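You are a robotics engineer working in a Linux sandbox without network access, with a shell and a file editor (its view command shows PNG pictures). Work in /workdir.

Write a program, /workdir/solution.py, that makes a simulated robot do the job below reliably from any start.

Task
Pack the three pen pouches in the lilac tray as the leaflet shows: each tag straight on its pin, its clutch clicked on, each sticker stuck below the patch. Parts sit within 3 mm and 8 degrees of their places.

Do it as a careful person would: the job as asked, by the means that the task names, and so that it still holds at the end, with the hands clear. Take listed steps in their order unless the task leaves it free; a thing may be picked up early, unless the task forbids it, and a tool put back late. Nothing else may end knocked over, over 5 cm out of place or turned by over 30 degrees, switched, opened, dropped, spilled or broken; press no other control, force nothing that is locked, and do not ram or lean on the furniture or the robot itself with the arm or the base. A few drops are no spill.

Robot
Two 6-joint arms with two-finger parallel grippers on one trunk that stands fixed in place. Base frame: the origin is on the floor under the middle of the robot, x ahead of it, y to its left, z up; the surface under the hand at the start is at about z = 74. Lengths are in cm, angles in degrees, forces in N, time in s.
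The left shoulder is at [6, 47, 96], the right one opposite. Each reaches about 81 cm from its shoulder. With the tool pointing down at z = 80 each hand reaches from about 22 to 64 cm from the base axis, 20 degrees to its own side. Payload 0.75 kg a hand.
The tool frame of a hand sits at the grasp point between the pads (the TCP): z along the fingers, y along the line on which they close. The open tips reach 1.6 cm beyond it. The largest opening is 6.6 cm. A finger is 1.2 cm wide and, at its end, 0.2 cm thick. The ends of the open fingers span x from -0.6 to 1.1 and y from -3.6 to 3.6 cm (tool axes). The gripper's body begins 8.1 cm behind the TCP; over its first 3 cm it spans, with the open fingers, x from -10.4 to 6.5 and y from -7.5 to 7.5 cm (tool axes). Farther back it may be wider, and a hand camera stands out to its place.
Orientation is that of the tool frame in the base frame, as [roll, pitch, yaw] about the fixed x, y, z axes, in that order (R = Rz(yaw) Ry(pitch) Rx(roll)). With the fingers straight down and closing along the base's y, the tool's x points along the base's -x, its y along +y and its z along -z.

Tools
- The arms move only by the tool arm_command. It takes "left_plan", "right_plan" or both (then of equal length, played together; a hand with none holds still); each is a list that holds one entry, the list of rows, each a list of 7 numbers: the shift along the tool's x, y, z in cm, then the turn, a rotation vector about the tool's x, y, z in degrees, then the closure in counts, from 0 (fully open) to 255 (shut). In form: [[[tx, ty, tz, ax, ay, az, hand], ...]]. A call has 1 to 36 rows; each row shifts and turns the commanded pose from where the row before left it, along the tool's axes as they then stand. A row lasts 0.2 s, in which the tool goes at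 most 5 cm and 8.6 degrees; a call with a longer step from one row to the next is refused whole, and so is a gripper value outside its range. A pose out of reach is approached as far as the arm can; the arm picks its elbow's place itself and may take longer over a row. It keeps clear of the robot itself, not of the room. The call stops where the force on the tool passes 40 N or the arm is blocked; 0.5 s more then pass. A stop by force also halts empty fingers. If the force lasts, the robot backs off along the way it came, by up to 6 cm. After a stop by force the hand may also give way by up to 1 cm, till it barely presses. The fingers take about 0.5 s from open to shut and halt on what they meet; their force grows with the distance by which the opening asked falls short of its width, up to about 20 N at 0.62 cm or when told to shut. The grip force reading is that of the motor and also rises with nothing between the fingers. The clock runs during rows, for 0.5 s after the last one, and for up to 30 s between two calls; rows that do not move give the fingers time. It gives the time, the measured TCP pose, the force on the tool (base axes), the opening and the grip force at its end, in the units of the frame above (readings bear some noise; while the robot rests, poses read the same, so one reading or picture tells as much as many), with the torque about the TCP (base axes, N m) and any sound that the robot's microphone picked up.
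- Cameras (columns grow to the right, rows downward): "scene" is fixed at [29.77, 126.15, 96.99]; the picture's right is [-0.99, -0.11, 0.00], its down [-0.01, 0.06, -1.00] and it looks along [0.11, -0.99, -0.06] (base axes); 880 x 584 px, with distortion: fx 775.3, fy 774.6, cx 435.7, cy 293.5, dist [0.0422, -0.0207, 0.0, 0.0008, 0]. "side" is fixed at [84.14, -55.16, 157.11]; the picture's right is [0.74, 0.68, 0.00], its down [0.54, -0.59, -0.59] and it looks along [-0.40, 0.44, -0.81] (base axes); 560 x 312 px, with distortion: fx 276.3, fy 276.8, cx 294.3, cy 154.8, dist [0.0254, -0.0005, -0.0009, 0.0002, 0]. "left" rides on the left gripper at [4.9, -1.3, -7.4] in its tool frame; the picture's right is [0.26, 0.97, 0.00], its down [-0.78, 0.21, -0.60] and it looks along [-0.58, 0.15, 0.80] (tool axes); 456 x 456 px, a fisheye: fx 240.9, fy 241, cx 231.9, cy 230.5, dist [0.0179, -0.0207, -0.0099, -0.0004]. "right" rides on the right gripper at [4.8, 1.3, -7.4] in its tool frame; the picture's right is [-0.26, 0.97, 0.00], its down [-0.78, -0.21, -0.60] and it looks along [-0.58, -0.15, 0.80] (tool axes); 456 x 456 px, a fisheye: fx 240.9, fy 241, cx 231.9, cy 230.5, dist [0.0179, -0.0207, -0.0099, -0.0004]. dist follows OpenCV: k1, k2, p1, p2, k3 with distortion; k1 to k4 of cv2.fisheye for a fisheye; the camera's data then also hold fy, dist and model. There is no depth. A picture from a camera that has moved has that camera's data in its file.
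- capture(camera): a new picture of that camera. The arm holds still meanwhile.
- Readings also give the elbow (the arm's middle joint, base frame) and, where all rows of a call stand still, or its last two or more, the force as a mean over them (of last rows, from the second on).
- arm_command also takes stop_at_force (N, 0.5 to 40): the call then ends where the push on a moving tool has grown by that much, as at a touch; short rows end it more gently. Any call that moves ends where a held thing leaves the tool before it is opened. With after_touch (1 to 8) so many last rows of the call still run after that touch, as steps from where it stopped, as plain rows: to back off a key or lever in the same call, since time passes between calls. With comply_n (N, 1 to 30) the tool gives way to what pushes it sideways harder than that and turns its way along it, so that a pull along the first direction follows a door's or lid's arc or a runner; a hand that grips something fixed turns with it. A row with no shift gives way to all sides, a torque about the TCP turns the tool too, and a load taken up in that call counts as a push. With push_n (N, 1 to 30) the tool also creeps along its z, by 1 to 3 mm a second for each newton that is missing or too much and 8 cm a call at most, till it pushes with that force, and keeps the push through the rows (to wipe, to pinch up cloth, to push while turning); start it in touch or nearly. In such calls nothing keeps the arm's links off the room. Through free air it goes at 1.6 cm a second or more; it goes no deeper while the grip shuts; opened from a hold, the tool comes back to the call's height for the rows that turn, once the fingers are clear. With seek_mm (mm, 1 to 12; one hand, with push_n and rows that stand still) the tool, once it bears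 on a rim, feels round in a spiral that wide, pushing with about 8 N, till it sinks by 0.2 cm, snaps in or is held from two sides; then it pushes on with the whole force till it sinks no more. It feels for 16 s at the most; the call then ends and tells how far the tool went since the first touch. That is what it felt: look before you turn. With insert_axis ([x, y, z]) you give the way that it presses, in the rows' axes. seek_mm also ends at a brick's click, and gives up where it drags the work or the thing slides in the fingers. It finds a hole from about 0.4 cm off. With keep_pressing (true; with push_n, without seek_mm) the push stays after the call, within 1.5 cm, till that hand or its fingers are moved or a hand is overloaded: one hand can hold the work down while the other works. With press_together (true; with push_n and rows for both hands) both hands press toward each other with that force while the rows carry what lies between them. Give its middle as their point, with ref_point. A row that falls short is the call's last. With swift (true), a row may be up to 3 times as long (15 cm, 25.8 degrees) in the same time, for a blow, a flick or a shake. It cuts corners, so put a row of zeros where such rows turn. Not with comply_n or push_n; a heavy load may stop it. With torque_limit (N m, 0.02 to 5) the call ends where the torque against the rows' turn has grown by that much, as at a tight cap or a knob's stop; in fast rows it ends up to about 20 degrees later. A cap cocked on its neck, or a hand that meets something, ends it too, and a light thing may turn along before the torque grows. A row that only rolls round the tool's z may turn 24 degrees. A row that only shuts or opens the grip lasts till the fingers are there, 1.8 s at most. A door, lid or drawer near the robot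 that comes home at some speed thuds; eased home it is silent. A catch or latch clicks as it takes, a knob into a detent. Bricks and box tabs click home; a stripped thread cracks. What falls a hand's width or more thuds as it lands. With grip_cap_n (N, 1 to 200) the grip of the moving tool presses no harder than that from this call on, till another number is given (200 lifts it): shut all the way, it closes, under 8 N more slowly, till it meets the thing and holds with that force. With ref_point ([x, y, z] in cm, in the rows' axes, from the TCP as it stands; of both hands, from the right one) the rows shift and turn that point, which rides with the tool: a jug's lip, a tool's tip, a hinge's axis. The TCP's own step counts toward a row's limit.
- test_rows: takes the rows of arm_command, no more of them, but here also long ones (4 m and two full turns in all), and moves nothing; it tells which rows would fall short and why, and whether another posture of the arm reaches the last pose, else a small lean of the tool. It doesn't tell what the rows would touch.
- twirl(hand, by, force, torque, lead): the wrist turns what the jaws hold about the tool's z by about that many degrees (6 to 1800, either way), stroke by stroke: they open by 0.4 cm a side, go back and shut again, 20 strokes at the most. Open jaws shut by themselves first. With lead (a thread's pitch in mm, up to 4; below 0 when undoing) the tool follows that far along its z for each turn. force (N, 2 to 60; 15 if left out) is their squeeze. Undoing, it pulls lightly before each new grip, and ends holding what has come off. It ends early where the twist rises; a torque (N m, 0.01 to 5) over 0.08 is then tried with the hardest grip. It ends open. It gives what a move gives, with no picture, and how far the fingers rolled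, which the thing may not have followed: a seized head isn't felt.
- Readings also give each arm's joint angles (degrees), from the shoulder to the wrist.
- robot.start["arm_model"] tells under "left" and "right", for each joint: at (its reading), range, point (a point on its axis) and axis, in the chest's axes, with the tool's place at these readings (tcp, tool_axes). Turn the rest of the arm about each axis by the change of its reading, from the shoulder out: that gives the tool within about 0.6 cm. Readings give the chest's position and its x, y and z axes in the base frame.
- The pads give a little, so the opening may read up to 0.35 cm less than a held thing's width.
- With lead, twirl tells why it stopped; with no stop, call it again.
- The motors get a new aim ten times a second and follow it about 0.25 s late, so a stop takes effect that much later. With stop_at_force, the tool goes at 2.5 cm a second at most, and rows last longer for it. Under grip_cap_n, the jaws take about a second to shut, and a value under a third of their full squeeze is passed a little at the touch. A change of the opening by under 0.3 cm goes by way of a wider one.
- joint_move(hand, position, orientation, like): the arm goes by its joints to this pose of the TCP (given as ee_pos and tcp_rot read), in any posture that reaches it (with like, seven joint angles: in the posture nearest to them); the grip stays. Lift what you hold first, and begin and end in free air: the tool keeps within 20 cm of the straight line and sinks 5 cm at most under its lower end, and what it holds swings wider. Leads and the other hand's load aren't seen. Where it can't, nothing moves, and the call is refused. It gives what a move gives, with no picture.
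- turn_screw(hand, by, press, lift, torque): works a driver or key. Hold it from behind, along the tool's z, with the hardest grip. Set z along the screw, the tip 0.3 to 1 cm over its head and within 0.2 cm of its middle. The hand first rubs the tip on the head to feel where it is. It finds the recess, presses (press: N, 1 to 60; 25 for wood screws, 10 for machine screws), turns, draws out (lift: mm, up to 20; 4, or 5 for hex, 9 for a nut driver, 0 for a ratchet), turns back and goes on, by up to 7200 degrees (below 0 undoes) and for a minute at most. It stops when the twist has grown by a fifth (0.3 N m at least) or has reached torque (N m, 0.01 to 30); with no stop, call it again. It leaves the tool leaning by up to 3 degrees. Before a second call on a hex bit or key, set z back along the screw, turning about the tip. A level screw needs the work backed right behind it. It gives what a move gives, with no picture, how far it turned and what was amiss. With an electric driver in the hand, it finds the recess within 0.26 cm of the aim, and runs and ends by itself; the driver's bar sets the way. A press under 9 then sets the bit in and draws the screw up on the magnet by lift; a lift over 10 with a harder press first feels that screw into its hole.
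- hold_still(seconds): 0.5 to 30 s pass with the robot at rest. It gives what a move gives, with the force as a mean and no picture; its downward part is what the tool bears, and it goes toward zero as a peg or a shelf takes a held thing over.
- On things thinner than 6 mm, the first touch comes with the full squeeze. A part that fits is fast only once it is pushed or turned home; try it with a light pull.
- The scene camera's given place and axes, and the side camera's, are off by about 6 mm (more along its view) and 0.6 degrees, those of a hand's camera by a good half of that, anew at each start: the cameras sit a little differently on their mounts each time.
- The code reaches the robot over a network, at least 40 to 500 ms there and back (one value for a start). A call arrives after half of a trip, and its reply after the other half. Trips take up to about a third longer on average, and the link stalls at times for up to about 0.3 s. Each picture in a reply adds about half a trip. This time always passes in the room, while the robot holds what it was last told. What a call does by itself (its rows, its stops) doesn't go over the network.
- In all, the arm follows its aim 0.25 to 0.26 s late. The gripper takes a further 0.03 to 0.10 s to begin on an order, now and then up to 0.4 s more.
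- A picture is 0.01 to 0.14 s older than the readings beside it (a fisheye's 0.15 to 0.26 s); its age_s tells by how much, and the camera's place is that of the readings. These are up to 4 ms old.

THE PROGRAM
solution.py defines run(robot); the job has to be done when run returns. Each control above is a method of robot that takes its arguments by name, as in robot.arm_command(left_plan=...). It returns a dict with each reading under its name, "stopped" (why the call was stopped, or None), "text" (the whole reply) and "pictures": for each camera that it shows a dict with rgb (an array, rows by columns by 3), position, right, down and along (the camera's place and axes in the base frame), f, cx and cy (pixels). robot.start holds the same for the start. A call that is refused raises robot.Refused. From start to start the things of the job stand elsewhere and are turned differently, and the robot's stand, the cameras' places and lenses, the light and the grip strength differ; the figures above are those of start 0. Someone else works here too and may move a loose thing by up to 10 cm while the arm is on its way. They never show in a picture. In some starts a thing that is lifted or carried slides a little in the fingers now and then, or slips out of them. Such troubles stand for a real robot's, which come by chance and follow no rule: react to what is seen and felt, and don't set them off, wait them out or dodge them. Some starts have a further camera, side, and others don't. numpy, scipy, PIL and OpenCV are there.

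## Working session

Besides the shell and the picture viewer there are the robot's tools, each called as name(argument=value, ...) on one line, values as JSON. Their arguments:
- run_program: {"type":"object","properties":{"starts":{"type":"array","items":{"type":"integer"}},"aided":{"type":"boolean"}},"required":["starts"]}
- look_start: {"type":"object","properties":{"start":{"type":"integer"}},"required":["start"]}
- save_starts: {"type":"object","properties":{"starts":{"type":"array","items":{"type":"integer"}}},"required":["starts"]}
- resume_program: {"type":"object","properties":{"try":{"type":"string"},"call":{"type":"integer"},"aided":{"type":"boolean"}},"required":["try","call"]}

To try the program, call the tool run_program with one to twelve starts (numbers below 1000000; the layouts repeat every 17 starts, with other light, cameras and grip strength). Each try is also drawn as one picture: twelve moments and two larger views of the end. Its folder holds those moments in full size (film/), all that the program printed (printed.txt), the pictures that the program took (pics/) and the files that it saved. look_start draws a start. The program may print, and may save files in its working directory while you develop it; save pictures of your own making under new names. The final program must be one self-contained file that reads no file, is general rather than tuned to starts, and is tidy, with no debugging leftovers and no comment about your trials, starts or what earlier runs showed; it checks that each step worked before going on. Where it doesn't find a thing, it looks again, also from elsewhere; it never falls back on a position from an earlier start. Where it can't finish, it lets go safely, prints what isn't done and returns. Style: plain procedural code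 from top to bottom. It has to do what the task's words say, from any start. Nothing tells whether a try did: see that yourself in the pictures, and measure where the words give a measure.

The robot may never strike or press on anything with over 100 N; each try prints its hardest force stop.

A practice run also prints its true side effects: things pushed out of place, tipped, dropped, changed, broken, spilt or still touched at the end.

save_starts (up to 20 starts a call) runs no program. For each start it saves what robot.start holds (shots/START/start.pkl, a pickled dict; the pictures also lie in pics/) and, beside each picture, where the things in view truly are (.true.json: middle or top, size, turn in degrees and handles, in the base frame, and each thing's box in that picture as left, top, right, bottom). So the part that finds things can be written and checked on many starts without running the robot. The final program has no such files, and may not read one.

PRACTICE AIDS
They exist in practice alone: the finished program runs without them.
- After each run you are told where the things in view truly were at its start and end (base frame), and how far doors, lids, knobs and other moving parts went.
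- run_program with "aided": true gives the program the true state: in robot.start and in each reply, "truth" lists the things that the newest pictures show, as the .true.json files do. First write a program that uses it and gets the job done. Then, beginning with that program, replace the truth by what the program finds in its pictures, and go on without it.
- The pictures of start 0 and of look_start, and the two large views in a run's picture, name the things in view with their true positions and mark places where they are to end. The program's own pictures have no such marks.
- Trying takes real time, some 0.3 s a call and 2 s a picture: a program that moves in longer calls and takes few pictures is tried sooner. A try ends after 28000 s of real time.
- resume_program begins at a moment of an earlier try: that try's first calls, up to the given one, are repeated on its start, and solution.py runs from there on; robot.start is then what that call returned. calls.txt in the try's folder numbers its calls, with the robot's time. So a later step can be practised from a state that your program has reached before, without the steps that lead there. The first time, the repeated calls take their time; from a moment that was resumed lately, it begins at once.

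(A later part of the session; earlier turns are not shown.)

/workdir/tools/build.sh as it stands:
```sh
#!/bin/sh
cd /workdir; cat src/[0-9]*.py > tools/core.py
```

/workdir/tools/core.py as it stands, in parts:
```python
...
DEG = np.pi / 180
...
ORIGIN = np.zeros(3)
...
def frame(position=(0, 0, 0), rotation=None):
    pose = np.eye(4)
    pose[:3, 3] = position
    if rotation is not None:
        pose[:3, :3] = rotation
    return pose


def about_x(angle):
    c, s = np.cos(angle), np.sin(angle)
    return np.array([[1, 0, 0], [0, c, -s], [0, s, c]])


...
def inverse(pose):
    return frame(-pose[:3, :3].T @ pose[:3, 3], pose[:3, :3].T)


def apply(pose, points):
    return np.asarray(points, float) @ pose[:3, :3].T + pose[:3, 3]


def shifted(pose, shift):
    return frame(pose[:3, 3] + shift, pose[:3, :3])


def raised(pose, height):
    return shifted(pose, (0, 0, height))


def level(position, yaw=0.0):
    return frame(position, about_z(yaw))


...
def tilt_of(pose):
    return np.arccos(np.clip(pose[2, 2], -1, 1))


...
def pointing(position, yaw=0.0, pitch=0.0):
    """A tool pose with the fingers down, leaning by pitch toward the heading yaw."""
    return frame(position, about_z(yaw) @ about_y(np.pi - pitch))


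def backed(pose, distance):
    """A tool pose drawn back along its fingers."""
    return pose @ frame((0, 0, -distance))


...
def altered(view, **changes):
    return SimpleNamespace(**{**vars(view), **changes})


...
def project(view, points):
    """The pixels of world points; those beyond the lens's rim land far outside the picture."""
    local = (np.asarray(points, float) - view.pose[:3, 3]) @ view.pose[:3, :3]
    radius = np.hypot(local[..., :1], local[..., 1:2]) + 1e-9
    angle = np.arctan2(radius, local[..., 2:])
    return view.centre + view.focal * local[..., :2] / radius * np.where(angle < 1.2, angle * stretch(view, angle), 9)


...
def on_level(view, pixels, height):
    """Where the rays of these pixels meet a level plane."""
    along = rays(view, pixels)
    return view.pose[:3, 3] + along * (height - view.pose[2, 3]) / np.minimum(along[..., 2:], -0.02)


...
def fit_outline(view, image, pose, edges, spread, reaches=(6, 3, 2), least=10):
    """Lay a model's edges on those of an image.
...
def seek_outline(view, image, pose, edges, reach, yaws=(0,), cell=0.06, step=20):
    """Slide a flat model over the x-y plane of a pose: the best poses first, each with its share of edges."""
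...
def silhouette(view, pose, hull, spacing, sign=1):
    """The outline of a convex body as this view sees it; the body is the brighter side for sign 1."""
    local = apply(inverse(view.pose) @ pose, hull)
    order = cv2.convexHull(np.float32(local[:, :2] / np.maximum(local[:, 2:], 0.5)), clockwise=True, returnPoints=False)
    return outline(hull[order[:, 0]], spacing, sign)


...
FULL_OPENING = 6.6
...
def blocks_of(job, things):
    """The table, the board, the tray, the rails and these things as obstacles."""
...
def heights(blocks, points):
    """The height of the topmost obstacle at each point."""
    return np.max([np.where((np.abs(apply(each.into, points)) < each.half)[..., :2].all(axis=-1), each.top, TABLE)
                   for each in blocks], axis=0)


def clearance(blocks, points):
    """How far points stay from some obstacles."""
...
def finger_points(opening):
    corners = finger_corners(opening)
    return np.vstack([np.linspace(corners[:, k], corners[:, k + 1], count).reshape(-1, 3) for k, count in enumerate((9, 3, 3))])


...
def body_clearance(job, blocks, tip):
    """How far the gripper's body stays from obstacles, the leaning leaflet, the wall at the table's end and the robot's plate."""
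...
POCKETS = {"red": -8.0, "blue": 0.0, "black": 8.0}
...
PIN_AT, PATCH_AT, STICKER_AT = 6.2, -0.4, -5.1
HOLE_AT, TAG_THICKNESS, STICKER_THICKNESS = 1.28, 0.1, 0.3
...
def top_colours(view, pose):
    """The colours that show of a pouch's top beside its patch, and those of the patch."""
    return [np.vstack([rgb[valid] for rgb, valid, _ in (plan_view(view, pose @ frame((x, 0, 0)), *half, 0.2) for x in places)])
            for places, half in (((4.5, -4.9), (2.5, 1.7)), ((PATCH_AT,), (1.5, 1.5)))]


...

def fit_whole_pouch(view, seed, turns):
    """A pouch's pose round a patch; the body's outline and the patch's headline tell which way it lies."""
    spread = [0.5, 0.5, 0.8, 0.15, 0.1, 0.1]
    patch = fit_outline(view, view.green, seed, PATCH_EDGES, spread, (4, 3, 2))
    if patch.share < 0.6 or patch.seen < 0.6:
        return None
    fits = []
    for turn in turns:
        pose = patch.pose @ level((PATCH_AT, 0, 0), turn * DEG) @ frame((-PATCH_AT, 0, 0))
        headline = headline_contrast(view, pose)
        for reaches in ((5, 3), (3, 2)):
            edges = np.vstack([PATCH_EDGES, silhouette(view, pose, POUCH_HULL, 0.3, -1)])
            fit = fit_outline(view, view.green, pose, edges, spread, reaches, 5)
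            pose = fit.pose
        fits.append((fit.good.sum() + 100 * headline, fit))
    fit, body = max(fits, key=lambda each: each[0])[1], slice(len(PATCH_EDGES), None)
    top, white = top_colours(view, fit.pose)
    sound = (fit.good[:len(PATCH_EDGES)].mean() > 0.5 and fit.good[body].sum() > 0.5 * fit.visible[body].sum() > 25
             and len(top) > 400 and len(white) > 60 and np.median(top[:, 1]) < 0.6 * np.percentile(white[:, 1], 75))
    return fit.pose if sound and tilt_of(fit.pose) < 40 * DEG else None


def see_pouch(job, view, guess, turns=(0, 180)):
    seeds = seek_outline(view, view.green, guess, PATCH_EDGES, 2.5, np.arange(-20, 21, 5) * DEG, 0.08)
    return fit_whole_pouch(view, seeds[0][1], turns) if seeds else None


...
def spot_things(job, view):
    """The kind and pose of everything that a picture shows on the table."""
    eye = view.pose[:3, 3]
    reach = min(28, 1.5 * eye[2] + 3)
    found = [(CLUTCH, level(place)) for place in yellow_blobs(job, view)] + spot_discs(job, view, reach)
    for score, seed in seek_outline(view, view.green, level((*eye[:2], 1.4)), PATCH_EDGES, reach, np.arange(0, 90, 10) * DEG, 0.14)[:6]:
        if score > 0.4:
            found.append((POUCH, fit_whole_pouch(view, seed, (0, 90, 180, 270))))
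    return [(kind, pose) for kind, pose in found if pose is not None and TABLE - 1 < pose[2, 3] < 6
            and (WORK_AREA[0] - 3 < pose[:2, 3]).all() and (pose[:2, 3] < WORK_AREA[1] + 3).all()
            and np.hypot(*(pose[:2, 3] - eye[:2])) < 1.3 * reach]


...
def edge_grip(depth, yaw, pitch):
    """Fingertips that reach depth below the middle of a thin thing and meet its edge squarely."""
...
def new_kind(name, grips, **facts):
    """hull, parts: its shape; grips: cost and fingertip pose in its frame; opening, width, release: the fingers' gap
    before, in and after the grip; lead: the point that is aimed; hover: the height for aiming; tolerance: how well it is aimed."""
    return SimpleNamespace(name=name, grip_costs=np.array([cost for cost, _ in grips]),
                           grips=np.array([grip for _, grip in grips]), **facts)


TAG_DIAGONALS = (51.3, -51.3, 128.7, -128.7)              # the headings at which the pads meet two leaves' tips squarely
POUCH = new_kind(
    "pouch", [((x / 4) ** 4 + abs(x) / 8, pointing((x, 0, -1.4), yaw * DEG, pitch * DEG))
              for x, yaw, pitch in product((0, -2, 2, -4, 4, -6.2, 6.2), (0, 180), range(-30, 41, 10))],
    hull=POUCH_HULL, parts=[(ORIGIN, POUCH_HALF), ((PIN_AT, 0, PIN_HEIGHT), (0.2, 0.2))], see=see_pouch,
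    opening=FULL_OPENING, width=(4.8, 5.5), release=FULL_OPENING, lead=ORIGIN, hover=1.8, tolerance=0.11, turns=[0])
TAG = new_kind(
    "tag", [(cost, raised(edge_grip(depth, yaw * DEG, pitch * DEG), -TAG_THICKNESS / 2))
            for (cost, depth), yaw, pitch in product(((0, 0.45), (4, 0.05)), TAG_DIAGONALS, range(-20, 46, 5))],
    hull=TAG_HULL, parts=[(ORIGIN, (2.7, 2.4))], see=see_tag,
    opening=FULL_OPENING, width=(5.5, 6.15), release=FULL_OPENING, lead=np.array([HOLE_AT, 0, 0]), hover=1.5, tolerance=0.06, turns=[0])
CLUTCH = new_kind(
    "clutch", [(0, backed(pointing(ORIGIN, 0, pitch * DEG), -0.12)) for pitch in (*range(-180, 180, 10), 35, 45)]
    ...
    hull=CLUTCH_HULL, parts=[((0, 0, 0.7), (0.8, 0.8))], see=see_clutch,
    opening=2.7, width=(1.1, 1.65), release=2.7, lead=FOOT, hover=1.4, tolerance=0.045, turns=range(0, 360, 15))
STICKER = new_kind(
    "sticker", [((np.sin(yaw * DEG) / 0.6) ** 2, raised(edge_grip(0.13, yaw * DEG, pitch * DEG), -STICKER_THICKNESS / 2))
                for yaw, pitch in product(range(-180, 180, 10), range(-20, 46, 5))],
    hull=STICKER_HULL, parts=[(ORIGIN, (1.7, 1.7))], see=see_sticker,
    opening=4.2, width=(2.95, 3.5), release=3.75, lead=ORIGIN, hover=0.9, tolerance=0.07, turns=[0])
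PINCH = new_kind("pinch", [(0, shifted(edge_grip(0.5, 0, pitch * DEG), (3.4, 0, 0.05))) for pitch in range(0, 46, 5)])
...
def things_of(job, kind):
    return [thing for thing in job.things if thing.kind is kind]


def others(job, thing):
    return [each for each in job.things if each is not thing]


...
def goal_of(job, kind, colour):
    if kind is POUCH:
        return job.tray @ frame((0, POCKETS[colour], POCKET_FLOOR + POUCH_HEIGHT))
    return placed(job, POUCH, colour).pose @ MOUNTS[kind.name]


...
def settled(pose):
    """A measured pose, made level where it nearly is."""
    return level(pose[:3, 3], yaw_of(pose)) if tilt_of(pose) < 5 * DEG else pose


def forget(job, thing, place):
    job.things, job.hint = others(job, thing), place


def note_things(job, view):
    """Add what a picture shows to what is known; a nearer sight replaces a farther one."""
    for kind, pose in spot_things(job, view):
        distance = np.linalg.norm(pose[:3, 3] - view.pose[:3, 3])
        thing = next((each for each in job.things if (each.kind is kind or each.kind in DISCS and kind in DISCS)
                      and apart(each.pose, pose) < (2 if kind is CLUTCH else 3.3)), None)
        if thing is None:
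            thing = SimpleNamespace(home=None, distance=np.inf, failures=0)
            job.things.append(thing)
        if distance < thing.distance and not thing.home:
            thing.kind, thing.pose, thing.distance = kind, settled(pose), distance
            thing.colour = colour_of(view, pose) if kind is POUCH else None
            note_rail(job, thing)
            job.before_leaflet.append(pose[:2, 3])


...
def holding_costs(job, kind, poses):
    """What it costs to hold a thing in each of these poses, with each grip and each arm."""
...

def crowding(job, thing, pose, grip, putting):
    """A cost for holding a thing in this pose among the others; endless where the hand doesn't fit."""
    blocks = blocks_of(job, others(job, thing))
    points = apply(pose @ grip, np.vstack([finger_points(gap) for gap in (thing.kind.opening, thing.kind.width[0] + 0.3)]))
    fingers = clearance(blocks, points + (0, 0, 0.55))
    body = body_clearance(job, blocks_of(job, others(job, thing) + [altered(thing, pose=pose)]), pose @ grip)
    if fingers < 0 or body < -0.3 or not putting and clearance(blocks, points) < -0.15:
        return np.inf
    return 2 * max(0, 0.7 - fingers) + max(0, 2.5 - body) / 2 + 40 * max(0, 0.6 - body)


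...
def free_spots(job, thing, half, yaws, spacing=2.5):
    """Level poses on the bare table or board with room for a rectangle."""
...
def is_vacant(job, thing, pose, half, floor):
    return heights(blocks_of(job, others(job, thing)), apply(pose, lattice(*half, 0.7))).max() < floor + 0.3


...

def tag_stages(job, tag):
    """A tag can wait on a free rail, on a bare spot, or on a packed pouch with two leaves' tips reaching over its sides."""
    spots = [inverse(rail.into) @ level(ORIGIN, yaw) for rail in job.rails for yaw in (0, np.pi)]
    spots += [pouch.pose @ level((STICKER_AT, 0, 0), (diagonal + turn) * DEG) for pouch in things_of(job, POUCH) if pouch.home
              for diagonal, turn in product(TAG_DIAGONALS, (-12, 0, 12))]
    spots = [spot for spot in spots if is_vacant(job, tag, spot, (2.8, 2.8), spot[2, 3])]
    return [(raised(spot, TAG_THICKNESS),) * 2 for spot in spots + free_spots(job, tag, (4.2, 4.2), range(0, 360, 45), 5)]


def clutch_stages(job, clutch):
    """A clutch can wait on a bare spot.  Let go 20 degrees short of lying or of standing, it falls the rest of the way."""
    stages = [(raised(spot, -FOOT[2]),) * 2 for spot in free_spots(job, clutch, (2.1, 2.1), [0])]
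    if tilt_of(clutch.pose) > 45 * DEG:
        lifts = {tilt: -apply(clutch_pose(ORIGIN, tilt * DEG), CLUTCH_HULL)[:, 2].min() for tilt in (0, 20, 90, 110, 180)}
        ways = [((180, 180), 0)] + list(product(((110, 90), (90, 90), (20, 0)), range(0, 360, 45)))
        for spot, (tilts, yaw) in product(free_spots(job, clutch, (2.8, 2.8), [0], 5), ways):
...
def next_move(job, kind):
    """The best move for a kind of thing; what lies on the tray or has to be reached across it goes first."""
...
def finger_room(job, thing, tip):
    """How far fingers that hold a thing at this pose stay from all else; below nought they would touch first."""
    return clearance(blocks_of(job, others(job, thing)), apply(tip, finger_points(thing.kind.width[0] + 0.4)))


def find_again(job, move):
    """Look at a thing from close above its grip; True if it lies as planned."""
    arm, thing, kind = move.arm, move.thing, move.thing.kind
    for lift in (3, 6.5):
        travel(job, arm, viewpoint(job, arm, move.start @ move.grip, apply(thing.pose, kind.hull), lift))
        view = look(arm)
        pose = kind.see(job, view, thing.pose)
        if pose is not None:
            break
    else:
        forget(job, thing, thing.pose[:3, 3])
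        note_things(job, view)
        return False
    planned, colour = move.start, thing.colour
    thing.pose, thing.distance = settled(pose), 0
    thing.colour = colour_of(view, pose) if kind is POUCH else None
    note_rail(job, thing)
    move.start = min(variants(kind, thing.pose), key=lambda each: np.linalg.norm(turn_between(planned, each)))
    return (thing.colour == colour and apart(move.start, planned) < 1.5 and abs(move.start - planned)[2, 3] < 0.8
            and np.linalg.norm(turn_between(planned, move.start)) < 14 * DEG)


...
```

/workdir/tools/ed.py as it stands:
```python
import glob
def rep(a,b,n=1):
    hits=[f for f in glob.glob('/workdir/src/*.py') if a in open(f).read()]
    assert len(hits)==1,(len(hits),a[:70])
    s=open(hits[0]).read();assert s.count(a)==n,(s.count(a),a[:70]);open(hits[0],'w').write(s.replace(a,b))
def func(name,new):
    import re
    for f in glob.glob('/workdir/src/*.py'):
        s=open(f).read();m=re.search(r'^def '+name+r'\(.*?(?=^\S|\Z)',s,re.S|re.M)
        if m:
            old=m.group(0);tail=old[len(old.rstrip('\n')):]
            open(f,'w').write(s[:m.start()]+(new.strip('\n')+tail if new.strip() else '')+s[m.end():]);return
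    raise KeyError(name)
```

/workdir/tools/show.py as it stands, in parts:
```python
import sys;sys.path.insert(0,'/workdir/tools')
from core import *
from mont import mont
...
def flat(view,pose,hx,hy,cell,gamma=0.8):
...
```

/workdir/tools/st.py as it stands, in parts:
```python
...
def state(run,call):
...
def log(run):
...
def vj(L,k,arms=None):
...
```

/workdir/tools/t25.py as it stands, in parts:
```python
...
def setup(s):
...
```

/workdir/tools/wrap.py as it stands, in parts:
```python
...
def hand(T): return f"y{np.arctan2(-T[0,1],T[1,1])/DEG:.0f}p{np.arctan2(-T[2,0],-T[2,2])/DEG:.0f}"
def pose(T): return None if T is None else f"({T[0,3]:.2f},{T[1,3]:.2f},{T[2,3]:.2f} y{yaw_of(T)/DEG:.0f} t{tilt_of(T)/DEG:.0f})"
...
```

```bash
cd /workdir; cat tools/st.py tools/lg.py; awk '$1>=66 && $1<=120' runs/051_start105/trace.txt | cut -c1-200
```

```text
import wrap
from wrap import *
def state(run,call):
    W.robot=SimpleNamespace();S=pickle.load(open(f'/workdir/runs/{run}/states.pkl','rb'));job,kind,C=loads(S[call]);return job
def log(run):
    W.robot=SimpleNamespace();L=pickle.load(open(f'/workdir/runs/{run}/log.pkl','rb'));return L
def vj(L,k,arms=None):
    n,v,p=L[k];j=loads(p['job']);j.arms=arms;return unstrip(copy.copy(v)),j,p
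def tru(p,name=''): return [(t['name'],np.round(np.array(t['centre'])-p['C'],2),t['yaw']+90,t['tilt']) for t in p['truth'] or [] if name in t['name']]
from show import *; from dev import *
import sys
run=sys.argv[1];sel=sys.argv[2] if len(sys.argv)>2 else 'all'
r=int(sys.argv[3]) if len(sys.argv)>3 else 228
L=pickle.load(open(f'runs/{run}/log.pkl','rb'));o=[];lab=[]
if sel=='all': idx=range(len(L))
elif ':' in sel: idx=range(len(L))[slice(*[int(x) if x else None for x in sel.split(':')])]
elif sel[0].isdigit(): idx=[int(x) for x in sel.split(',')]
else: idx=[k for k,l in enumerate(L) if any(l[0].startswith(n) for n in sel.split(','))]
for k in idx:
    n,v,p=L[k];v=unstrip(v);c=project(v,apply(v.pose@v.tips,(0,0,1))) if r<228 else (228,228)
    o.append(cv2.resize(draw(v,[],3,0.75,(c,r)),(400,400),interpolation=cv2.INTER_AREA));lab.append(f"{k} {n} {p.get('call','')}")
n=len(o);mont(o,'v/a.png',3 if n<=6 else 4 if n<=12 else 6,1 if n<=6 else .9 if n<=12 else .65,lab)
68  DROP pouch (-2.55,29.42,13.83 y-130 t32)
70  FORGET pouch
72 search black(-1,26) blue(-1,18) red(-2,33)
72 MOVE pouch left 10 (-1.97,32.81,3.28 y-132 t20) y-128p44 > (0.00,0.00,2.00 y0 t0) y-0p30
76  FORGET pouch
76  seen v29 False (-1.97,32.81,3.28 y-132 t20) T(-1.9,32.5,2.4 y-129 t18)
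76  picked None 6.59
78 search black(-1,26) blue(-1,18) red(-2,33)
78 MOVE pouch left 10 (-1.99,32.79,3.27 y-131 t19) y-128p44 > (0.00,0.00,2.00 y0 t0) y-0p30
82  FORGET pouch
82  seen v32 False (-1.99,32.79,3.27 y-131 t19) T(-1.9,32.5,2.4 y-129 t18)
82  picked None 6.59
84 search black(-1,26) blue(-1,18) red(-2,33)
84 MOVE pouch left 10 (-1.98,32.78,3.30 y-132 t19) y-128p44 > (0.00,0.00,2.00 y0 t0) y-0p30
88  FORGET pouch
88  seen v35 False (-1.98,32.78,3.30 y-132 t19) T(-1.9,32.5,2.4 y-129 t18)
88  picked None 6.59
90 search black(-1,26) blue(-1,18) red(-2,33)
90 MOVE pouch left 10 (-1.98,32.79,3.26 y-132 t19) y-129p44 > (0.00,0.00,2.00 y0 t0) y-0p30
94  FORGET pouch
94  seen v38 False (-1.98,32.79,3.26 y-132 t19) T(-1.9,32.5,2.4 y-129 t18)
94  picked None 6.59
96 search black(-1,26) blue(-1,18) red(-2,33)
96 MOVE pouch left 10 (-1.99,32.77,3.28 y-131 t19) y-128p44 > (0.00,0.00,2.00 y0 t0) y-0p30
100  FORGET pouch
100  seen v41 False (-1.99,32.77,3.28 y-131 t19) T(-1.9,32.5,2.4 y-129 t18)
100  picked None 6.59
102 search black(-1,26) blue(-1,18) red(-2,33)
102 MOVE pouch left 10 (-1.99,32.78,3.30 y-132 t19) y-128p44 > (0.00,0.00,2.00 y0 t0) y-0p30
106  FORGET pouch
106  seen v44 False (-1.99,32.78,3.30 y-132 t19) T(-1.9,32.5,2.4 y-129 t18)
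106  picked None 6.59
108 search black(-1,26) blue(-1,18) red(-2,33)
108 MOVE pouch left 10 (-1.97,32.80,3.25 y-132 t19) y-129p44 > (0.00,0.00,2.00 y0 t0) y-0p30
112  FORGET pouch
112  seen v47 False (-1.97,32.80,3.25 y-132 t19) T(-1.9,32.5,2.4 y-129 t18)
112  picked None 6.59
114 search black(-1,26) blue(-1,18) red(-2,33)
114 MOVE pouch left 10 (-2.00,32.76,3.28 y-132 t19) y-128p44 > (0.00,0.00,2.00 y0 t0) y-0p30
116  seen v49 True (-2.08,32.64,3.40 y-132 t18) T(-1.9,32.5,2.4 y-129 t18)
119  home True [-0.02  0.03  0.1 ] 2c drag 3.7
```

```bash
cd /workdir/tools; cat > t40.py <<'E'
from st import *
L=log('051_start105')
for k in (27,28,29,30,31,32,46,47,48,49):
    v,j,p=vj(L,k);print(k,L[k][0],p['call'])
    ps=[t for t in j.things if t.kind is POUCH and t.colour=='red']
    if not ps or L[k][0]!='find_again': continue
    g=ps[0].pose
    seeds=seek_outline(v,v.green,g,PATCH_EDGES,2.5,np.arange(-20,21,5)*DEG,0.08)
    for s,sd in seeds[:2]:
        spread=[0.5,0.5,0.8,0.15,0.1,0.1]
        patch=fit_outline(v,v.green,sd,PATCH_EDGES,spread,(4,3,2))
        print('  seed',round(s,2),pose(sd),'patch',round(patch.share,2),round(patch.seen,2),pose(patch.pose),'->',pose(fit_whole_pouch(v,sd,(0,180))))
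        ps_=patch.pose
        for reaches in ((5,3),(3,2)):
            edges=np.vstack([PATCH_EDGES,silhouette(v,ps_,POUCH_HULL,0.3,-1)]);fit=fit_outline(v,v.green,ps_,edges,spread,reaches,5);ps_=fit.pose
        body=slice(len(PATCH_EDGES),None);top,white=top_colours(v,fit.pose)
        print('     ',fit.good[:len(PATCH_EDGES)].mean(),fit.good[body].sum(),fit.visible[body].sum(),len(top),len(white),np.median(top[:,1]),np.percentile(white[:,1],75))
E
python3 t40.py; cd ..; python3 tools/lg.py 051_start105 27,28,29,49
```

```text
27 search 72
28 find_again 74
  seed 0.98 (-2.12,32.53,3.37 y-132 t20) patch 1.0 1.0 (-2.05,32.71,3.43 y-132 t18) -> None
      1.0 72 152 850 289 54.57422 218.65625
29 find_again 76
  seed 0.98 (-2.12,32.53,3.37 y-132 t20) patch 1.0 1.0 (-2.05,32.67,3.42 y-132 t18) -> None
      1.0 75 152 850 289 60.66748 242.29688
30 search 78
31 find_again 80
  seed 0.98 (-2.13,32.50,3.37 y-131 t19) patch 1.0 1.0 (-2.05,32.70,3.46 y-132 t18) -> None
      0.9857142857142858 72 152 850 289 56.566895 226.4873
32 find_again 82
  seed 0.98 (-2.08,32.56,3.35 y-131 t19) patch 1.0 1.0 (-2.05,32.69,3.42 y-132 t18) -> None
      1.0 67 152 850 289 55.96875 226.07422
46 find_again 110
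  seed 0.98 (-2.17,32.46,3.36 y-132 t19) patch 1.0 1.0 (-2.04,32.70,3.43 y-132 t18) -> None
      1.0 72 152 850 289 63.48047 248.17676
47 find_again 112
  seed 0.98 (-2.12,32.52,3.34 y-132 t19) patch 1.0 1.0 (-2.05,32.67,3.43 y-132 t18) -> None
      1.0 76 152 850 289 57.995117 233.10938
48 search 114
49 find_again 116
  seed 0.98 (-2.14,32.48,3.37 y-132 t19) patch 1.0 1.0 (-2.04,32.72,3.44 y-132 t18) -> (-2.08,32.64,3.40 y-132 t18)
      1.0 79 152 850 289 57.98584 231.71094
```

View /workdir/v/a.png

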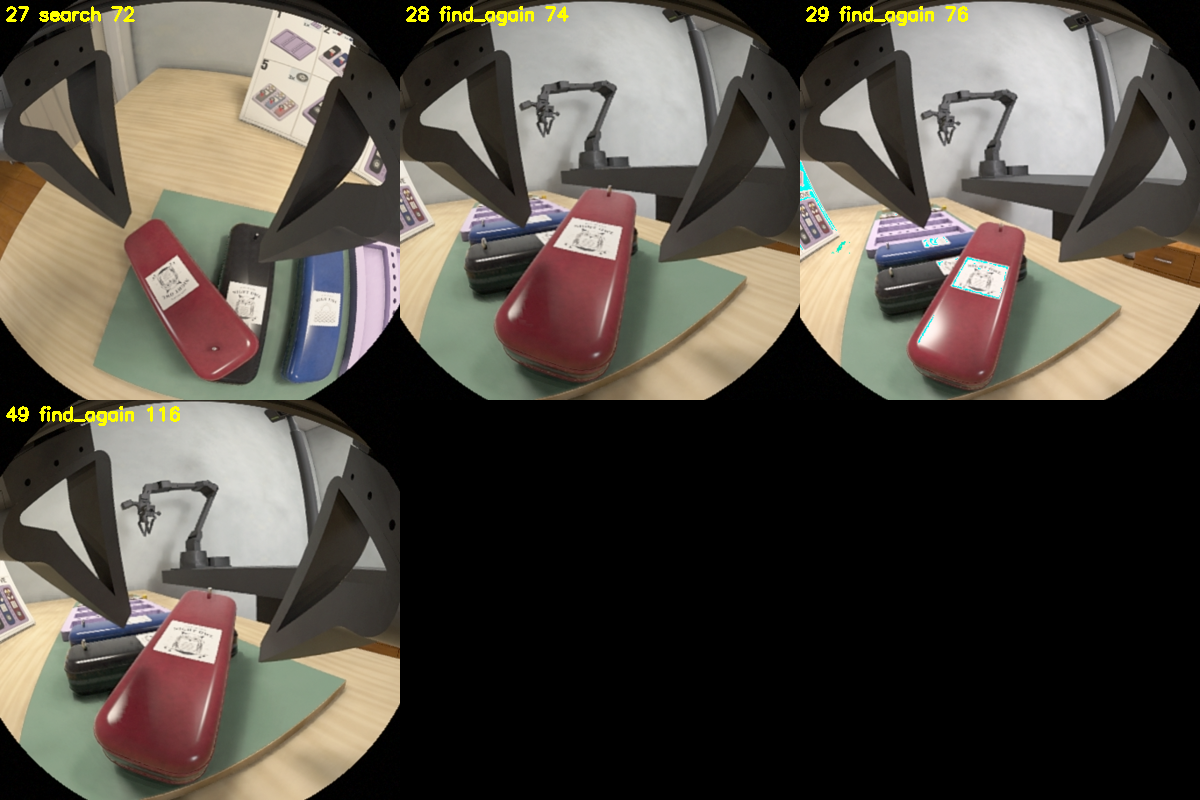

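```bash
cd /workdir; grep -n "DROP\|search\|MOVE tag\|MOVE sticker\|FORGET" runs/051_start105/trace.txt | cut -d: -f2- | awk '$1>150' | cut -c1-170 | head -70; python3 tools/lg.py 051_start105 70,71,72,73,74,75,86,87,88
```

```text
167  DROP pouch (0.36,-6.14,9.95 y0 t0)
169  FORGET pouch
171 search black(-1,26) blue(-1,18) red(-0,-8)
209  DROP pouch (0.77,15.02,10.77 y-1 t1)
211  FORGET pouch
213 search black(-1,26) red(0,-8) blue(-2,18)
266 MOVE tag right 5 (5.80,-18.98,-0.37 y-1 t0) y51p40 > black y52p40
290 MOVE tag right 2 (-0.83,-18.99,-0.30 y-5 t0) y46p25 > blue y52p25
303  DROP tag (4.52,-5.26,6.09 y1 t1)
305  FORGET tag
309 search t(-7,-19) t(5,8) t(5,-4)
309 MOVE tag right 4 (-7.40,-18.94,-0.49 y4 t0) y55p20 > blue y52p20
323  DROP tag (5.03,-0.96,5.91 y1 t1)
325  FORGET tag
350 search t(5,8) t(5,-2)
350 MOVE tag right 8 (5.29,-1.79,2.14 y-4 t26) y50p30 > red y52p10
370  DROP tag (4.81,-6.25,6.90 y1 t7)
372  FORGET tag
397 search t(5,8) t(5,-5)
397 MOVE tag none
423 search t(5,8) t(5,-5)
423 MOVE tag none
449 search t(5,8) t(5,-5)
449 MOVE tag none
475 search t(5,8) t(5,-5)
475 MOVE tag none
491  DROP clutch (-6.10,9.14,8.10 y-19 t1)
493  FORGET clutch
496 search c(5,-46) c(-13,-24) c(-6,9)
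509  DROP clutch (-0.03,8.10,6.86 y-38 t1)
511  FORGET clutch
514 search c(5,-46) c(-13,-24) c(0,8)
547 MOVE sticker right 2 (5.72,-33.75,-0.60 y-0 t0) y30p25 > black y30p25
563  DROP sticker (6.66,-19.53,6.68 y3 t4)
565  FORGET sticker
568 search s(-1,-33) s(-7,-34) s(7,-19)
568 MOVE sticker right 2 (6.80,-19.45,-0.26 y-0 t0) y20p25 > black y20p25
582  FORGET sticker
585 search s(-1,-33) s(-7,-34) s(10,-14)
585 MOVE sticker right 3 (-1.12,-33.42,-0.60 y-0 t0) y30p20 > black y30p20
635 MOVE sticker left 1 (-4.73,8.20,2.25 y-1 t0) y-11p5 > black y-10p5
655  DROP sticker (-5.17,8.25,6.96 y0 t0)
657  FORGET sticker
660 search s(-7,-34) s(10,-14) s(-5,8)
660 MOVE sticker left 1 (-5.06,8.19,2.27 y-0 t0) y-10p5 > black y-10p5
678  DROP sticker (-5.01,8.23,6.85 y0 t0)
680  FORGET sticker
683 search s(-7,-34) s(10,-14) s(-5,8)
683 MOVE sticker left 1 (-4.94,8.12,2.29 y0 t0) y-10p5 > black y-10p5
700  DROP sticker (-5.13,8.36,6.56 y-0 t1)
702  FORGET sticker
705 search s(-7,-34) s(10,-14) s(-5,8)
705 MOVE sticker left 1 (-5.16,8.42,2.29 y-0 t0) y-10p5 > black y-10p5
723  DROP sticker (-5.18,8.58,6.91 y-1 t1)
725  FORGET sticker
728 search s(-7,-34) s(10,-14) s(-5,8)
728 MOVE sticker left 1 (-5.05,8.30,2.26 y0 t0) y-10p5 > black y-10p5
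775 MOVE sticker right 1 (-7.46,-33.74,-0.54 y-0 t0) y-0p10 > blue y1p10
819 MOVE sticker none
845 search red(0,-8) blue(0,0) black(0,8) t(5,8) c(6,8) s(-5,8) s(-5,0) t(5,-4) s(10,-15) c(-13,-24) c(5,-46)
845 MOVE sticker none
869 search red(0,-8) blue(0,0) black(0,8) t(5,8) c(6,8) s(-5,8) s(-5,0) t(5,-4) s(10,-15) c(5,-46) c(-13,-24)
869 MOVE sticker none
893 search red(0,-8) blue(0,0) black(0,8) t(5,8) c(6,8) s(-5,8) s(-5,0) s(10,-15) t(5,-4) c(5,-46) c(-13,-24)
893 MOVE sticker none
900 MOVE sticker none
923 search red(0,-8) blue(0,0) black(0,8) t(5,8) c(6,8) s(-5,8) s(-5,0) c(-13,-24) s(10,-14) t(5,-4) c(5,-46)
923 MOVE sticker none
947 search red(0,-8) blue(0,0) black(0,8) t(5,8) c(6,8) s(-5,8) s(-5,0) t(5,-4) s(10,-15) c(5,-46) c(-13,-24)
947 MOVE sticker none
```

View /workdir/v/a.png

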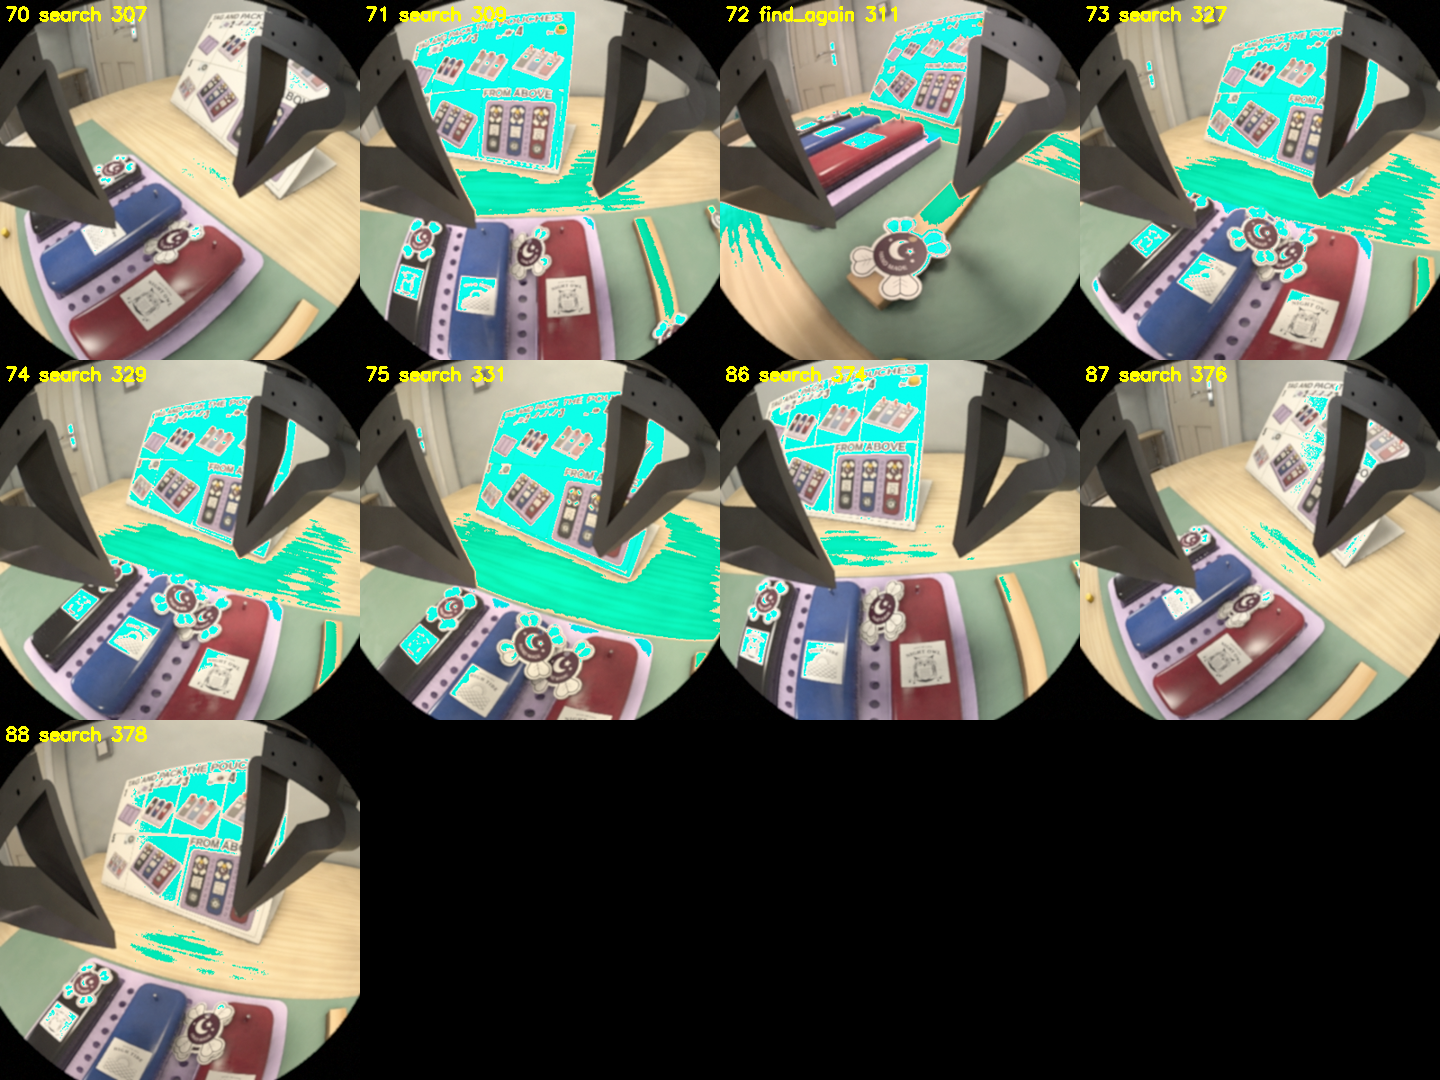

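```bash
cd /workdir; cat > /tmp/e1.py <<'E'
import sys; sys.path.insert(0,'/workdir/tools')
from ed import *
rep('''            for (cost, depth), yaw, pitch in product(((0, 0.45), (4, 0.05)), TAG_DIAGONALS, range(-20, 46, 5))],
''','''            for (cost, depth), yaw, pitch in product(((0, 0.45), (4, 0.05)), TAG_DIAGONALS, range(-20, 46, 5))]
    + [(8, shifted(edge_grip(0.45, yaw * DEG, pitch * DEG), (0, y, -TAG_THICKNESS / 2)))      # end to end, between two pouches
       for y, yaw, pitch in product((1.1, -1.1), (90, -90), range(-40, 46, 10))],
''')
rep('opening=FULL_OPENING, width=(4.8, 5.5), release','opening=FULL_OPENING, gap=5.1, width=(4.8, 5.5), release')
rep('opening=FULL_OPENING, width=(5.5, 6.15), release','opening=FULL_OPENING, gap=5.8, width=(5.15, 6.15), release')
rep('opening=2.7, width=(1.1, 1.65)','opening=2.7, gap=1.4, width=(1.1, 1.65)')
rep('opening=4.2, width=(2.95, 3.5)','opening=4.2, gap=3.25, width=(2.95, 3.5)')
rep('thing.kind.width[0] + 0.3','thing.kind.gap')
rep('thing.kind.width[0] + 0.4','thing.kind.gap + 0.1')
rep('''opening, width, release: the fingers' gap
    before, in and after the grip; lead:''','''opening, gap, release: how far apart the fingers
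    are before, in and after the grip; width: the readings that count as a hold; lead:''')
rep('def fit_whole_pouch(view, seed, turns):','def fit_whole_pouch(view, seed, turns, least):')
rep('fit.good[body].sum() > 0.5 * fit.visible[body].sum() > 25','fit.good[body].sum() > least * fit.visible[body].sum() > 50 * least')
rep('return fit_whole_pouch(view, seeds[0][1], turns) if','return fit_whole_pouch(view, seeds[0][1], turns, 0.35) if')
rep('fit_whole_pouch(view, seed, (0, 90, 180, 270))','fit_whole_pouch(view, seed, (0, 90, 180, 270), 0.5)')
rep('''        forget(job, thing, thing.pose[:3, 3])
        note_things(job, view)
''','''        job.mishaps.append((arm, move.start @ move.grip))
        forget(job, thing, thing.pose[:3, 3])
        note_things(job, view)
''')
E
python3 /tmp/e1.py; sh tools/build.sh; cd tools; cat > t41.py <<'E'
from st import *
import time
for run,call,kind in (('051_start105',397,TAG),('051_start105',845,STICKER)):
    job=state(run,call)
    print([(t.kind.name,t.home,pose(t.pose)) for t in job.things if t.kind is kind])
    t0=time.time();m=next_move(job,kind)
    print(round(time.time()-t0,1),m and (m.arm.hand,round(m.cost,1),pose(m.start),hand(m.start@m.grip),np.round((m.start@m.grip)[:3,3],2),m.colour or pose(m.end),hand(m.end@m.grip)))
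E
python3 t41.py; grep -n "MOVE tag" ../runs/051_start113/trace.txt | cut -c1-150
```

```text
[('tag', 'black', '(5.07,8.06,2.10 y0 t0)'), ('tag', None, '(5.01,-4.53,1.42 y-3 t31)')]
1.2 None
[('sticker', 'black', '(-5.00,7.79,2.32 y-0 t0)'), ('sticker', 'blue', '(-4.87,0.02,2.22 y1 t0)'), ('sticker', None, '(9.85,-14.68,-1.78 y0 t0)')]
1.1 None
69:202 MOVE tag right 10 (-0.84,-19.02,-0.30 y-6 t0) y46p20 > (-5.19,-0.04,2.14 y39 t0) y91p20
77:222 MOVE tag right 15 (-4.52,-2.93,1.44 y34 t31) y89p46 > (-5.19,-0.04,2.14 y39 t0) y91p15
85:251 MOVE tag left 3 (-5.19,-0.04,2.14 y39 t0) y-12p30 > black y-52p30
97:280 MOVE tag right 3 (5.77,-19.01,-0.35 y-0 t0) y51p35 > blue y51p35
105:299 MOVE tag right 6 (-7.41,-18.97,-0.37 y0 t0) y51p30 > blue y51p30
122:345 MOVE tag none
124:355 MOVE tag none
126:378 MOVE tag none
128:381 MOVE tag none
```

```bash
cd /workdir/tools; cat > t42.py <<'E'
from st import *
job=state('051_start105',397)
t=[t for t in job.things if t.kind is TAG and not t.home][0]
c=holding_costs(job,TAG,t.pose[None])[0]
for g in range(len(TAG.grips)-36,len(TAG.grips)):
    if np.isfinite(c[g]).any():
        grip=TAG.grips[g];tip=t.pose@grip
        blocks=blocks_of(job,others(job,t));pts=apply(tip,np.vstack([finger_points(x) for x in (6.6,5.8)]))
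        print(g,hand(tip),np.round(tip[:3,3],2),np.round(c[g],1),'fing',round(clearance(blocks,pts+(0,0,.55)),2),round(clearance(blocks,pts),2),'body',round(body_clearance(job,blocks,tip),2))
job=state('051_start105',845)
t=[t for t in job.things if t.kind is STICKER and not t.home][0]
goal=goal_of(job,STICKER,'red')
c=holding_costs(job,STICKER,np.array([t.pose,goal]))
tot=(c[0]+c[1]).min(axis=1)
print(pose(job.tray),[pose(inverse(r.into)) for r in job.rails])
for g in np.argsort(tot)[:400:12]:
    if np.isfinite(tot[g]):
        grip=STICKER.grips[g];tip=t.pose@grip
        blocks=blocks_of(job,others(job,t));pts=apply(tip,np.vstack([finger_points(x) for x in (4.2,3.25)]))
        print(g,hand(tip),round(tot[g],1),'fing',round(clearance(blocks,pts+(0,0,.55)),2),round(clearance(blocks,pts),2),'body',round(body_clearance(job,blocks,tip),2),'put',crowding(job,t,goal,grip,1))
E
python3 t42.py
```

```text
138 y87p9 [ 4.97 -5.23  1.63] [6.2 inf] fing -0.06 -0.37 body 5.5
139 y-93p-9 [ 4.97 -5.14  1.57] [6.3 inf] fing -0.12 -0.42 body 6.36
(-0.07,0.14,0.01 y0 t0) ['(-0.82,-18.97,-0.40 y0 t0)', '(-7.40,-18.94,-0.40 y0 t0)', '(5.64,-33.62,-0.40 y0 t0)', '(6.76,-19.42,-0.40 y0 t0)', '(-0.91,-33.63,-0.40 y0 t0)', '(-7.50,-33.65,-0.40 y0 t0)']
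272 y10p10 0.3 fing -0.07 -0.46 body 2.86 put 0.25999999999999934
301 y30p15 0.8 fing -0.11 -0.46 body 3.71 put 0.2600000000000011
316 y40p20 1.3 fing 0.06 -0.46 body 3.81 put 0.2600000000000011
218 y-30p20 1.9 fing 0.09 -0.46 body 1.32 put 0.2600000000000011
491 y170p-15 2.3 fing -0.38 -0.55 body 2.55 put 0.2600000000000011
345 y60p25 2.7 fing 0.09 -0.46 body 3.36 put 0.25999999999999934
358 y70p20 2.9 fing 0.09 -0.46 body 4.09 put 0.2600000000000011
17 y-170p-5 3.3 fing -0.04 -0.46 body 3.61 put 0.25999999999999934
278 y10p40 3.7 fing -0.53 -0.72 body -0.3 put 0.25999999999999934
251 y-10p45 4.2 fing -1.13 -1.48 body -1.24 put 0.25999999999999934
202 y-40p10 4.9 fing 0.09 -0.46 body 2.01 put 0.25999999999999934
126 y-90p-20 5.2 fing 0.09 -0.46 body 4.13 put 0.2600000000000011
376 y80p40 5.7 fing 0.09 -0.46 body 2.15 put 0.25999999999999934
115 y-100p-5 6.7 fing 0.09 -0.46 body 3.68 put 0.25999999999999934
```

```bash
cd /workdir; cat tools/t35.py | head -60; cat tools/t25.py | head -40
```

```text
# Monte-Carlo: a clutch or pouch moved by up to 10 cm; is there a plan?
from t25 import *
rng=np.random.default_rng(int(sys.argv[2]));kind={'c':CLUTCH,'p':POUCH}[sys.argv[1]];bad=0;n=0
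def finish(job,k):
    for t,c in zip(things_of(job,k),POCKETS):
        c=t.colour or c;t.pose=goal_of(job,k,c);t.home=c
for s in range(17):
    for rep in range(int(sys.argv[3])):
        job=setup(s)
        if kind is CLUTCH: finish(job,POUCH);finish(job,TAG)
        for _ in range(200):
            t=things_of(job,kind)[rng.integers(len(things_of(job,kind)))];a=rng.uniform(0,6.28);r=rng.uniform(4,10);p=shifted(t.pose,(r*np.cos(a),r*np.sin(a),0))
            pts=apply(level(p[:3,3],yaw_of(p)),lattice(*((1,1) if kind is CLUTCH else (8.4,2.7)),0.5)).reshape(-1,3)
            h=heights(blocks_of(job,others(job,t)),pts)
            if np.ptp(h)<0.05 and h[0]<BOARD+.05 and pts[:,0].min()>-20 and pts[:,0].max()<23 and abs(pts[:,1]).max()<50:
                p[2,3]=h[0]+(0.7 if kind is CLUTCH else 3.2);t.pose=p;break
        job.before_leaflet+=[x.pose[:2,3] for x in job.things];n+=1;out=[]
        for k in range(14):
            if all(x.home for x in things_of(job,kind)): break
            m=next_move(job,kind)
            if not m: bad+=1;print(s,job.arms['right'].base[:2,3],'NONE',[(np.round(x.pose[:3,3],1).tolist(),round(yaw_of(x.pose)/DEG),round(tilt_of(x.pose)/DEG)) for x in things_of(job,kind) if not x.home],flush=True);break
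            x=m.thing;x.pose=m.rest;x.home=m.colour
print(bad,n)
# offline planner test over all layouts, using truth
from dev import *; from show import Fake; from tr import truth as tru
import time
def setup(s):
    d=pickle.load(open(f'/workdir/shots/{s}/start.pkl','rb'));T=tru(s)
    job=new_job(Fake(d));C=np.array([*[t for t in T if 'tray' in t['name']][0]['centre'][:2],76.5])
    for a in job.arms.values(): a.base=frame(-C)
    def add(kind,pose,colour=None): job.things.append(SimpleNamespace(kind=kind,pose=pose,colour=colour,home=None,failures=0,distance=0))
    for t in T:
        c=np.array(t['centre'])-C
        if 'pouch' in t['name']: add(POUCH,level((c[0],c[1],t['foot_top_z'][1]-76.5-1),(t['yaw']+90)*DEG),t['name'].split()[0])
        if 'clutch' in t['name']: add(CLUTCH,clutch_pose(c,round(t['tilt']/90)*90*DEG,0.5))
    for x in(-7.4,-.8,5.8): add(TAG,level((x,-19,-.3)));add(STICKER,level((x,-33.6,-.1)))
    [note_rail(job,t) for t in job.things];return job
def desc(m):
    a,b=m.start@m.grip,m.end@m.grip
    f=lambda T:f"y{np.arctan2(-T[0,1],T[1,1])/DEG:.0f}p{np.arctan2(-T[2,0],-T[2,2])/DEG:.0f}"
    return f"{m.arm.hand[0]}{m.cost:.0f}:{f(a)}>{f(b)}"+(f"={m.colour[:3]}" if m.colour else f"@({m.end[0,3]:.0f},{m.end[1,3]:.0f})")
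if __name__=='__main__':
  for s in map(int,sys.argv[1:]) if sys.argv[1:] else range(17):
    job=setup(s);t0=time.time();print('==',s)
    for kind in KINDS:
        out=[]
        for k in range(14):
            if not open_places(job,kind) or all(t.home for t in things_of(job,kind)): break
            m=next_move(job,kind)
            if not m: out.append('NONE');break
            out.append(desc(m));t=m.thing;t.pose=m.rest;t.home=m.colour
        print('  ',kind.name[:3],' '.join(out),f'{time.time()-t0:.0f}s')
```

```bash
cd /workdir; cat > /tmp/e2.py <<'E'
import sys; sys.path.insert(0,'/workdir/tools')
from ed import *
rep('''    + [(8, shifted(edge_grip(0.45, yaw * DEG, pitch * DEG), (0, y, -TAG_THICKNESS / 2)))      # end to end, between two pouches
       for y, yaw, pitch in product((1.1, -1.1), (90, -90), range(-40, 46, 10))],
''','''    + [(8, backed(pointing((0, y, 0), yaw * DEG, pitch * DEG), -0.4))        # end to end, for a tag between two pouches
       for y, yaw, pitch in product((1.1, -1.1), (90, -90), range(-30, 71, 10))],
''')
func('crowding','''def crowding(job, thing, pose, grip, putting):
    """A cost for holding a thing in this pose among the others; endless where the hand doesn't fit."""
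    points = apply(pose @ grip, np.vstack([finger_points(gap) for gap in (thing.kind.opening, thing.kind.gap)]))
    above, fingers = (clearance(blocks_of(job, others(job, thing)), points + (0, 0, lift)) for lift in (0.55, 0))
    body = body_clearance(job, blocks_of(job, others(job, thing) + [altered(thing, pose=pose)]), pose @ grip)
    squeeze = max(0, -above, 0 if putting else -0.15 - fingers)
    if squeeze > 0.35 or body < -0.3:
        return np.inf
    return 2 * max(0, 0.7 - above) + 100 * squeeze + max(0, 2.5 - body) / 2 + 40 * max(0, 0.6 - body)
''')
func('tag_stages','''def tag_stages(job, tag):
    """A tag can wait on a free rail, on a bare spot, or on a packed pouch with two leaves' tips reaching over its sides.

    One that has been found leaning may be let go leaning over a bare spot, and falls flat.
    """
    spots = [inverse(rail.into) @ level(ORIGIN, yaw) for rail in job.rails for yaw in (0, np.pi)]
    spots += [pouch.pose @ level((STICKER_AT, 0, 0), (diagonal + turn) * DEG) for pouch in things_of(job, POUCH) if pouch.home
              for diagonal, turn in product(TAG_DIAGONALS, (-12, 0, 12))]
    spots = [spot for spot in spots if is_vacant(job, tag, spot, (2.8, 2.8), spot[2, 3])]
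    bare = free_spots(job, tag, (4.2, 4.2), range(0, 360, 45), 5)
    stages = [(raised(spot, TAG_THICKNESS),) * 2 for spot in spots + bare]
    if tilt_of(tag.pose) > 15 * DEG:
        stages += [(spot @ frame((0, 0, 1.4), about_x(roll * DEG)), raised(spot, TAG_THICKNESS)) for spot in bare for roll in (30, -30)]
    return stages
''')
rep('''def note_things(job, view):''','''def grounded(job, view, pose):
    """A flat thing's pose; where it seems to lie a little under the ground, it is moved up along the line of sight."""
    ground = heights(blocks_of(job, []), pose[:3, 3]) + TAG_THICKNESS
    if not 0 < ground - pose[2, 3] < 0.8:
        return pose
    return frame(on_level(view, project(view, pose[:3, 3]), ground), pose[:3, :3])


def note_things(job, view):''')
rep('thing.kind, thing.pose, thing.distance = kind, settled(pose), distance','thing.kind, thing.pose, thing.distance = kind, settled(grounded(job, view, pose)), distance')
E
python3 /tmp/e2.py; sh tools/build.sh; cd tools; python3 t41.py; cat > t43.py <<'E'
# a tag in the gap between two pouches: is there a plan?
from t25 import *
def finish(job,k):
    for t,c in zip(things_of(job,k),POCKETS):
        c=t.colour or c;t.pose=goal_of(job,k,c);t.home=c
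for s in (0,1,2,3,4,5,6,7,9,10):
    out=[]
    for x,(y,roll) in product((5,-1),((-4.5,-31),(-3.5,31),(3.5,-31),(4.5,31))):
        job=setup(s);finish(job,POUCH);tags=things_of(job,TAG)
        for t,c in zip(tags[1:],('blue','red')): t.pose=goal_of(job,TAG,c);t.home=c
        if x==5 and y<0: tags[2].home='black';tags[2].pose=goal_of(job,TAG,'black');
        if x==5: tags[1].pose=shifted(tags[1].pose,(0,0,0))
        t=tags[0];t.pose=frame((x,y,1.35),about_x(roll*DEG));o=''
        for k in range(4):
            m=next_move(job,TAG)
            if not m: o+='NONE';break
            o+=f'{m.arm.hand[0]}{m.cost:.0f}';t.pose=m.rest;t.home=m.colour
            if t.home: break
        out.append(o)
    print(s,' '.join(out),flush=True)
E
timeout 500 python3 t43.py
```

```text
[('tag', 'black', '(5.07,8.06,2.10 y0 t0)'), ('tag', None, '(5.01,-4.53,1.42 y-3 t31)')]
0.9 ('right', np.float64(20.2), '(5.01,-4.53,1.42 y-3 t31)', 'y87p19', array([ 5.1 , -3.46,  0.47]), '(4.30,-25.00,-0.20 y0 t30)', 'y90p20')
[('sticker', 'black', '(-5.00,7.79,2.32 y-0 t0)'), ('sticker', 'blue', '(-4.87,0.02,2.22 y1 t0)'), ('sticker', None, '(9.85,-14.68,-1.78 y0 t0)')]
0.8 ('right', np.float64(33.4), '(9.85,-14.68,-1.78 y0 t0)', 'y10p10', array([  9.99, -14.66,  -1.98]), 'red', 'y11p10')
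0 r12 r11 r12 r13 r11 r15 r11 r13
1 r12 r11 r15 r19r2 r11 r18r2 r11 r18r2
2 NONE NONE NONE l50l5 l22l2 l24l5 NONE l19l5
3 r19r5 r13 l19l2 l22l5 r19l3 r19l3 NONE l14
4 r50r5 NONE NONE NONE NONE r25l6 l21l3 l21l5
5 r19r5 r12 l12 l12 l14 l13 l14 l11
6 r12 r11 r12 r14 r11 r15 r11 r14
7 r11 r11 r13 r18r2 r11 r18r2 r11 r18r2
9 r12 r11 r11 r13 r11 r14 r11 r13
10 r12 r12 r12 r11 r12 r11 r12 r11
```

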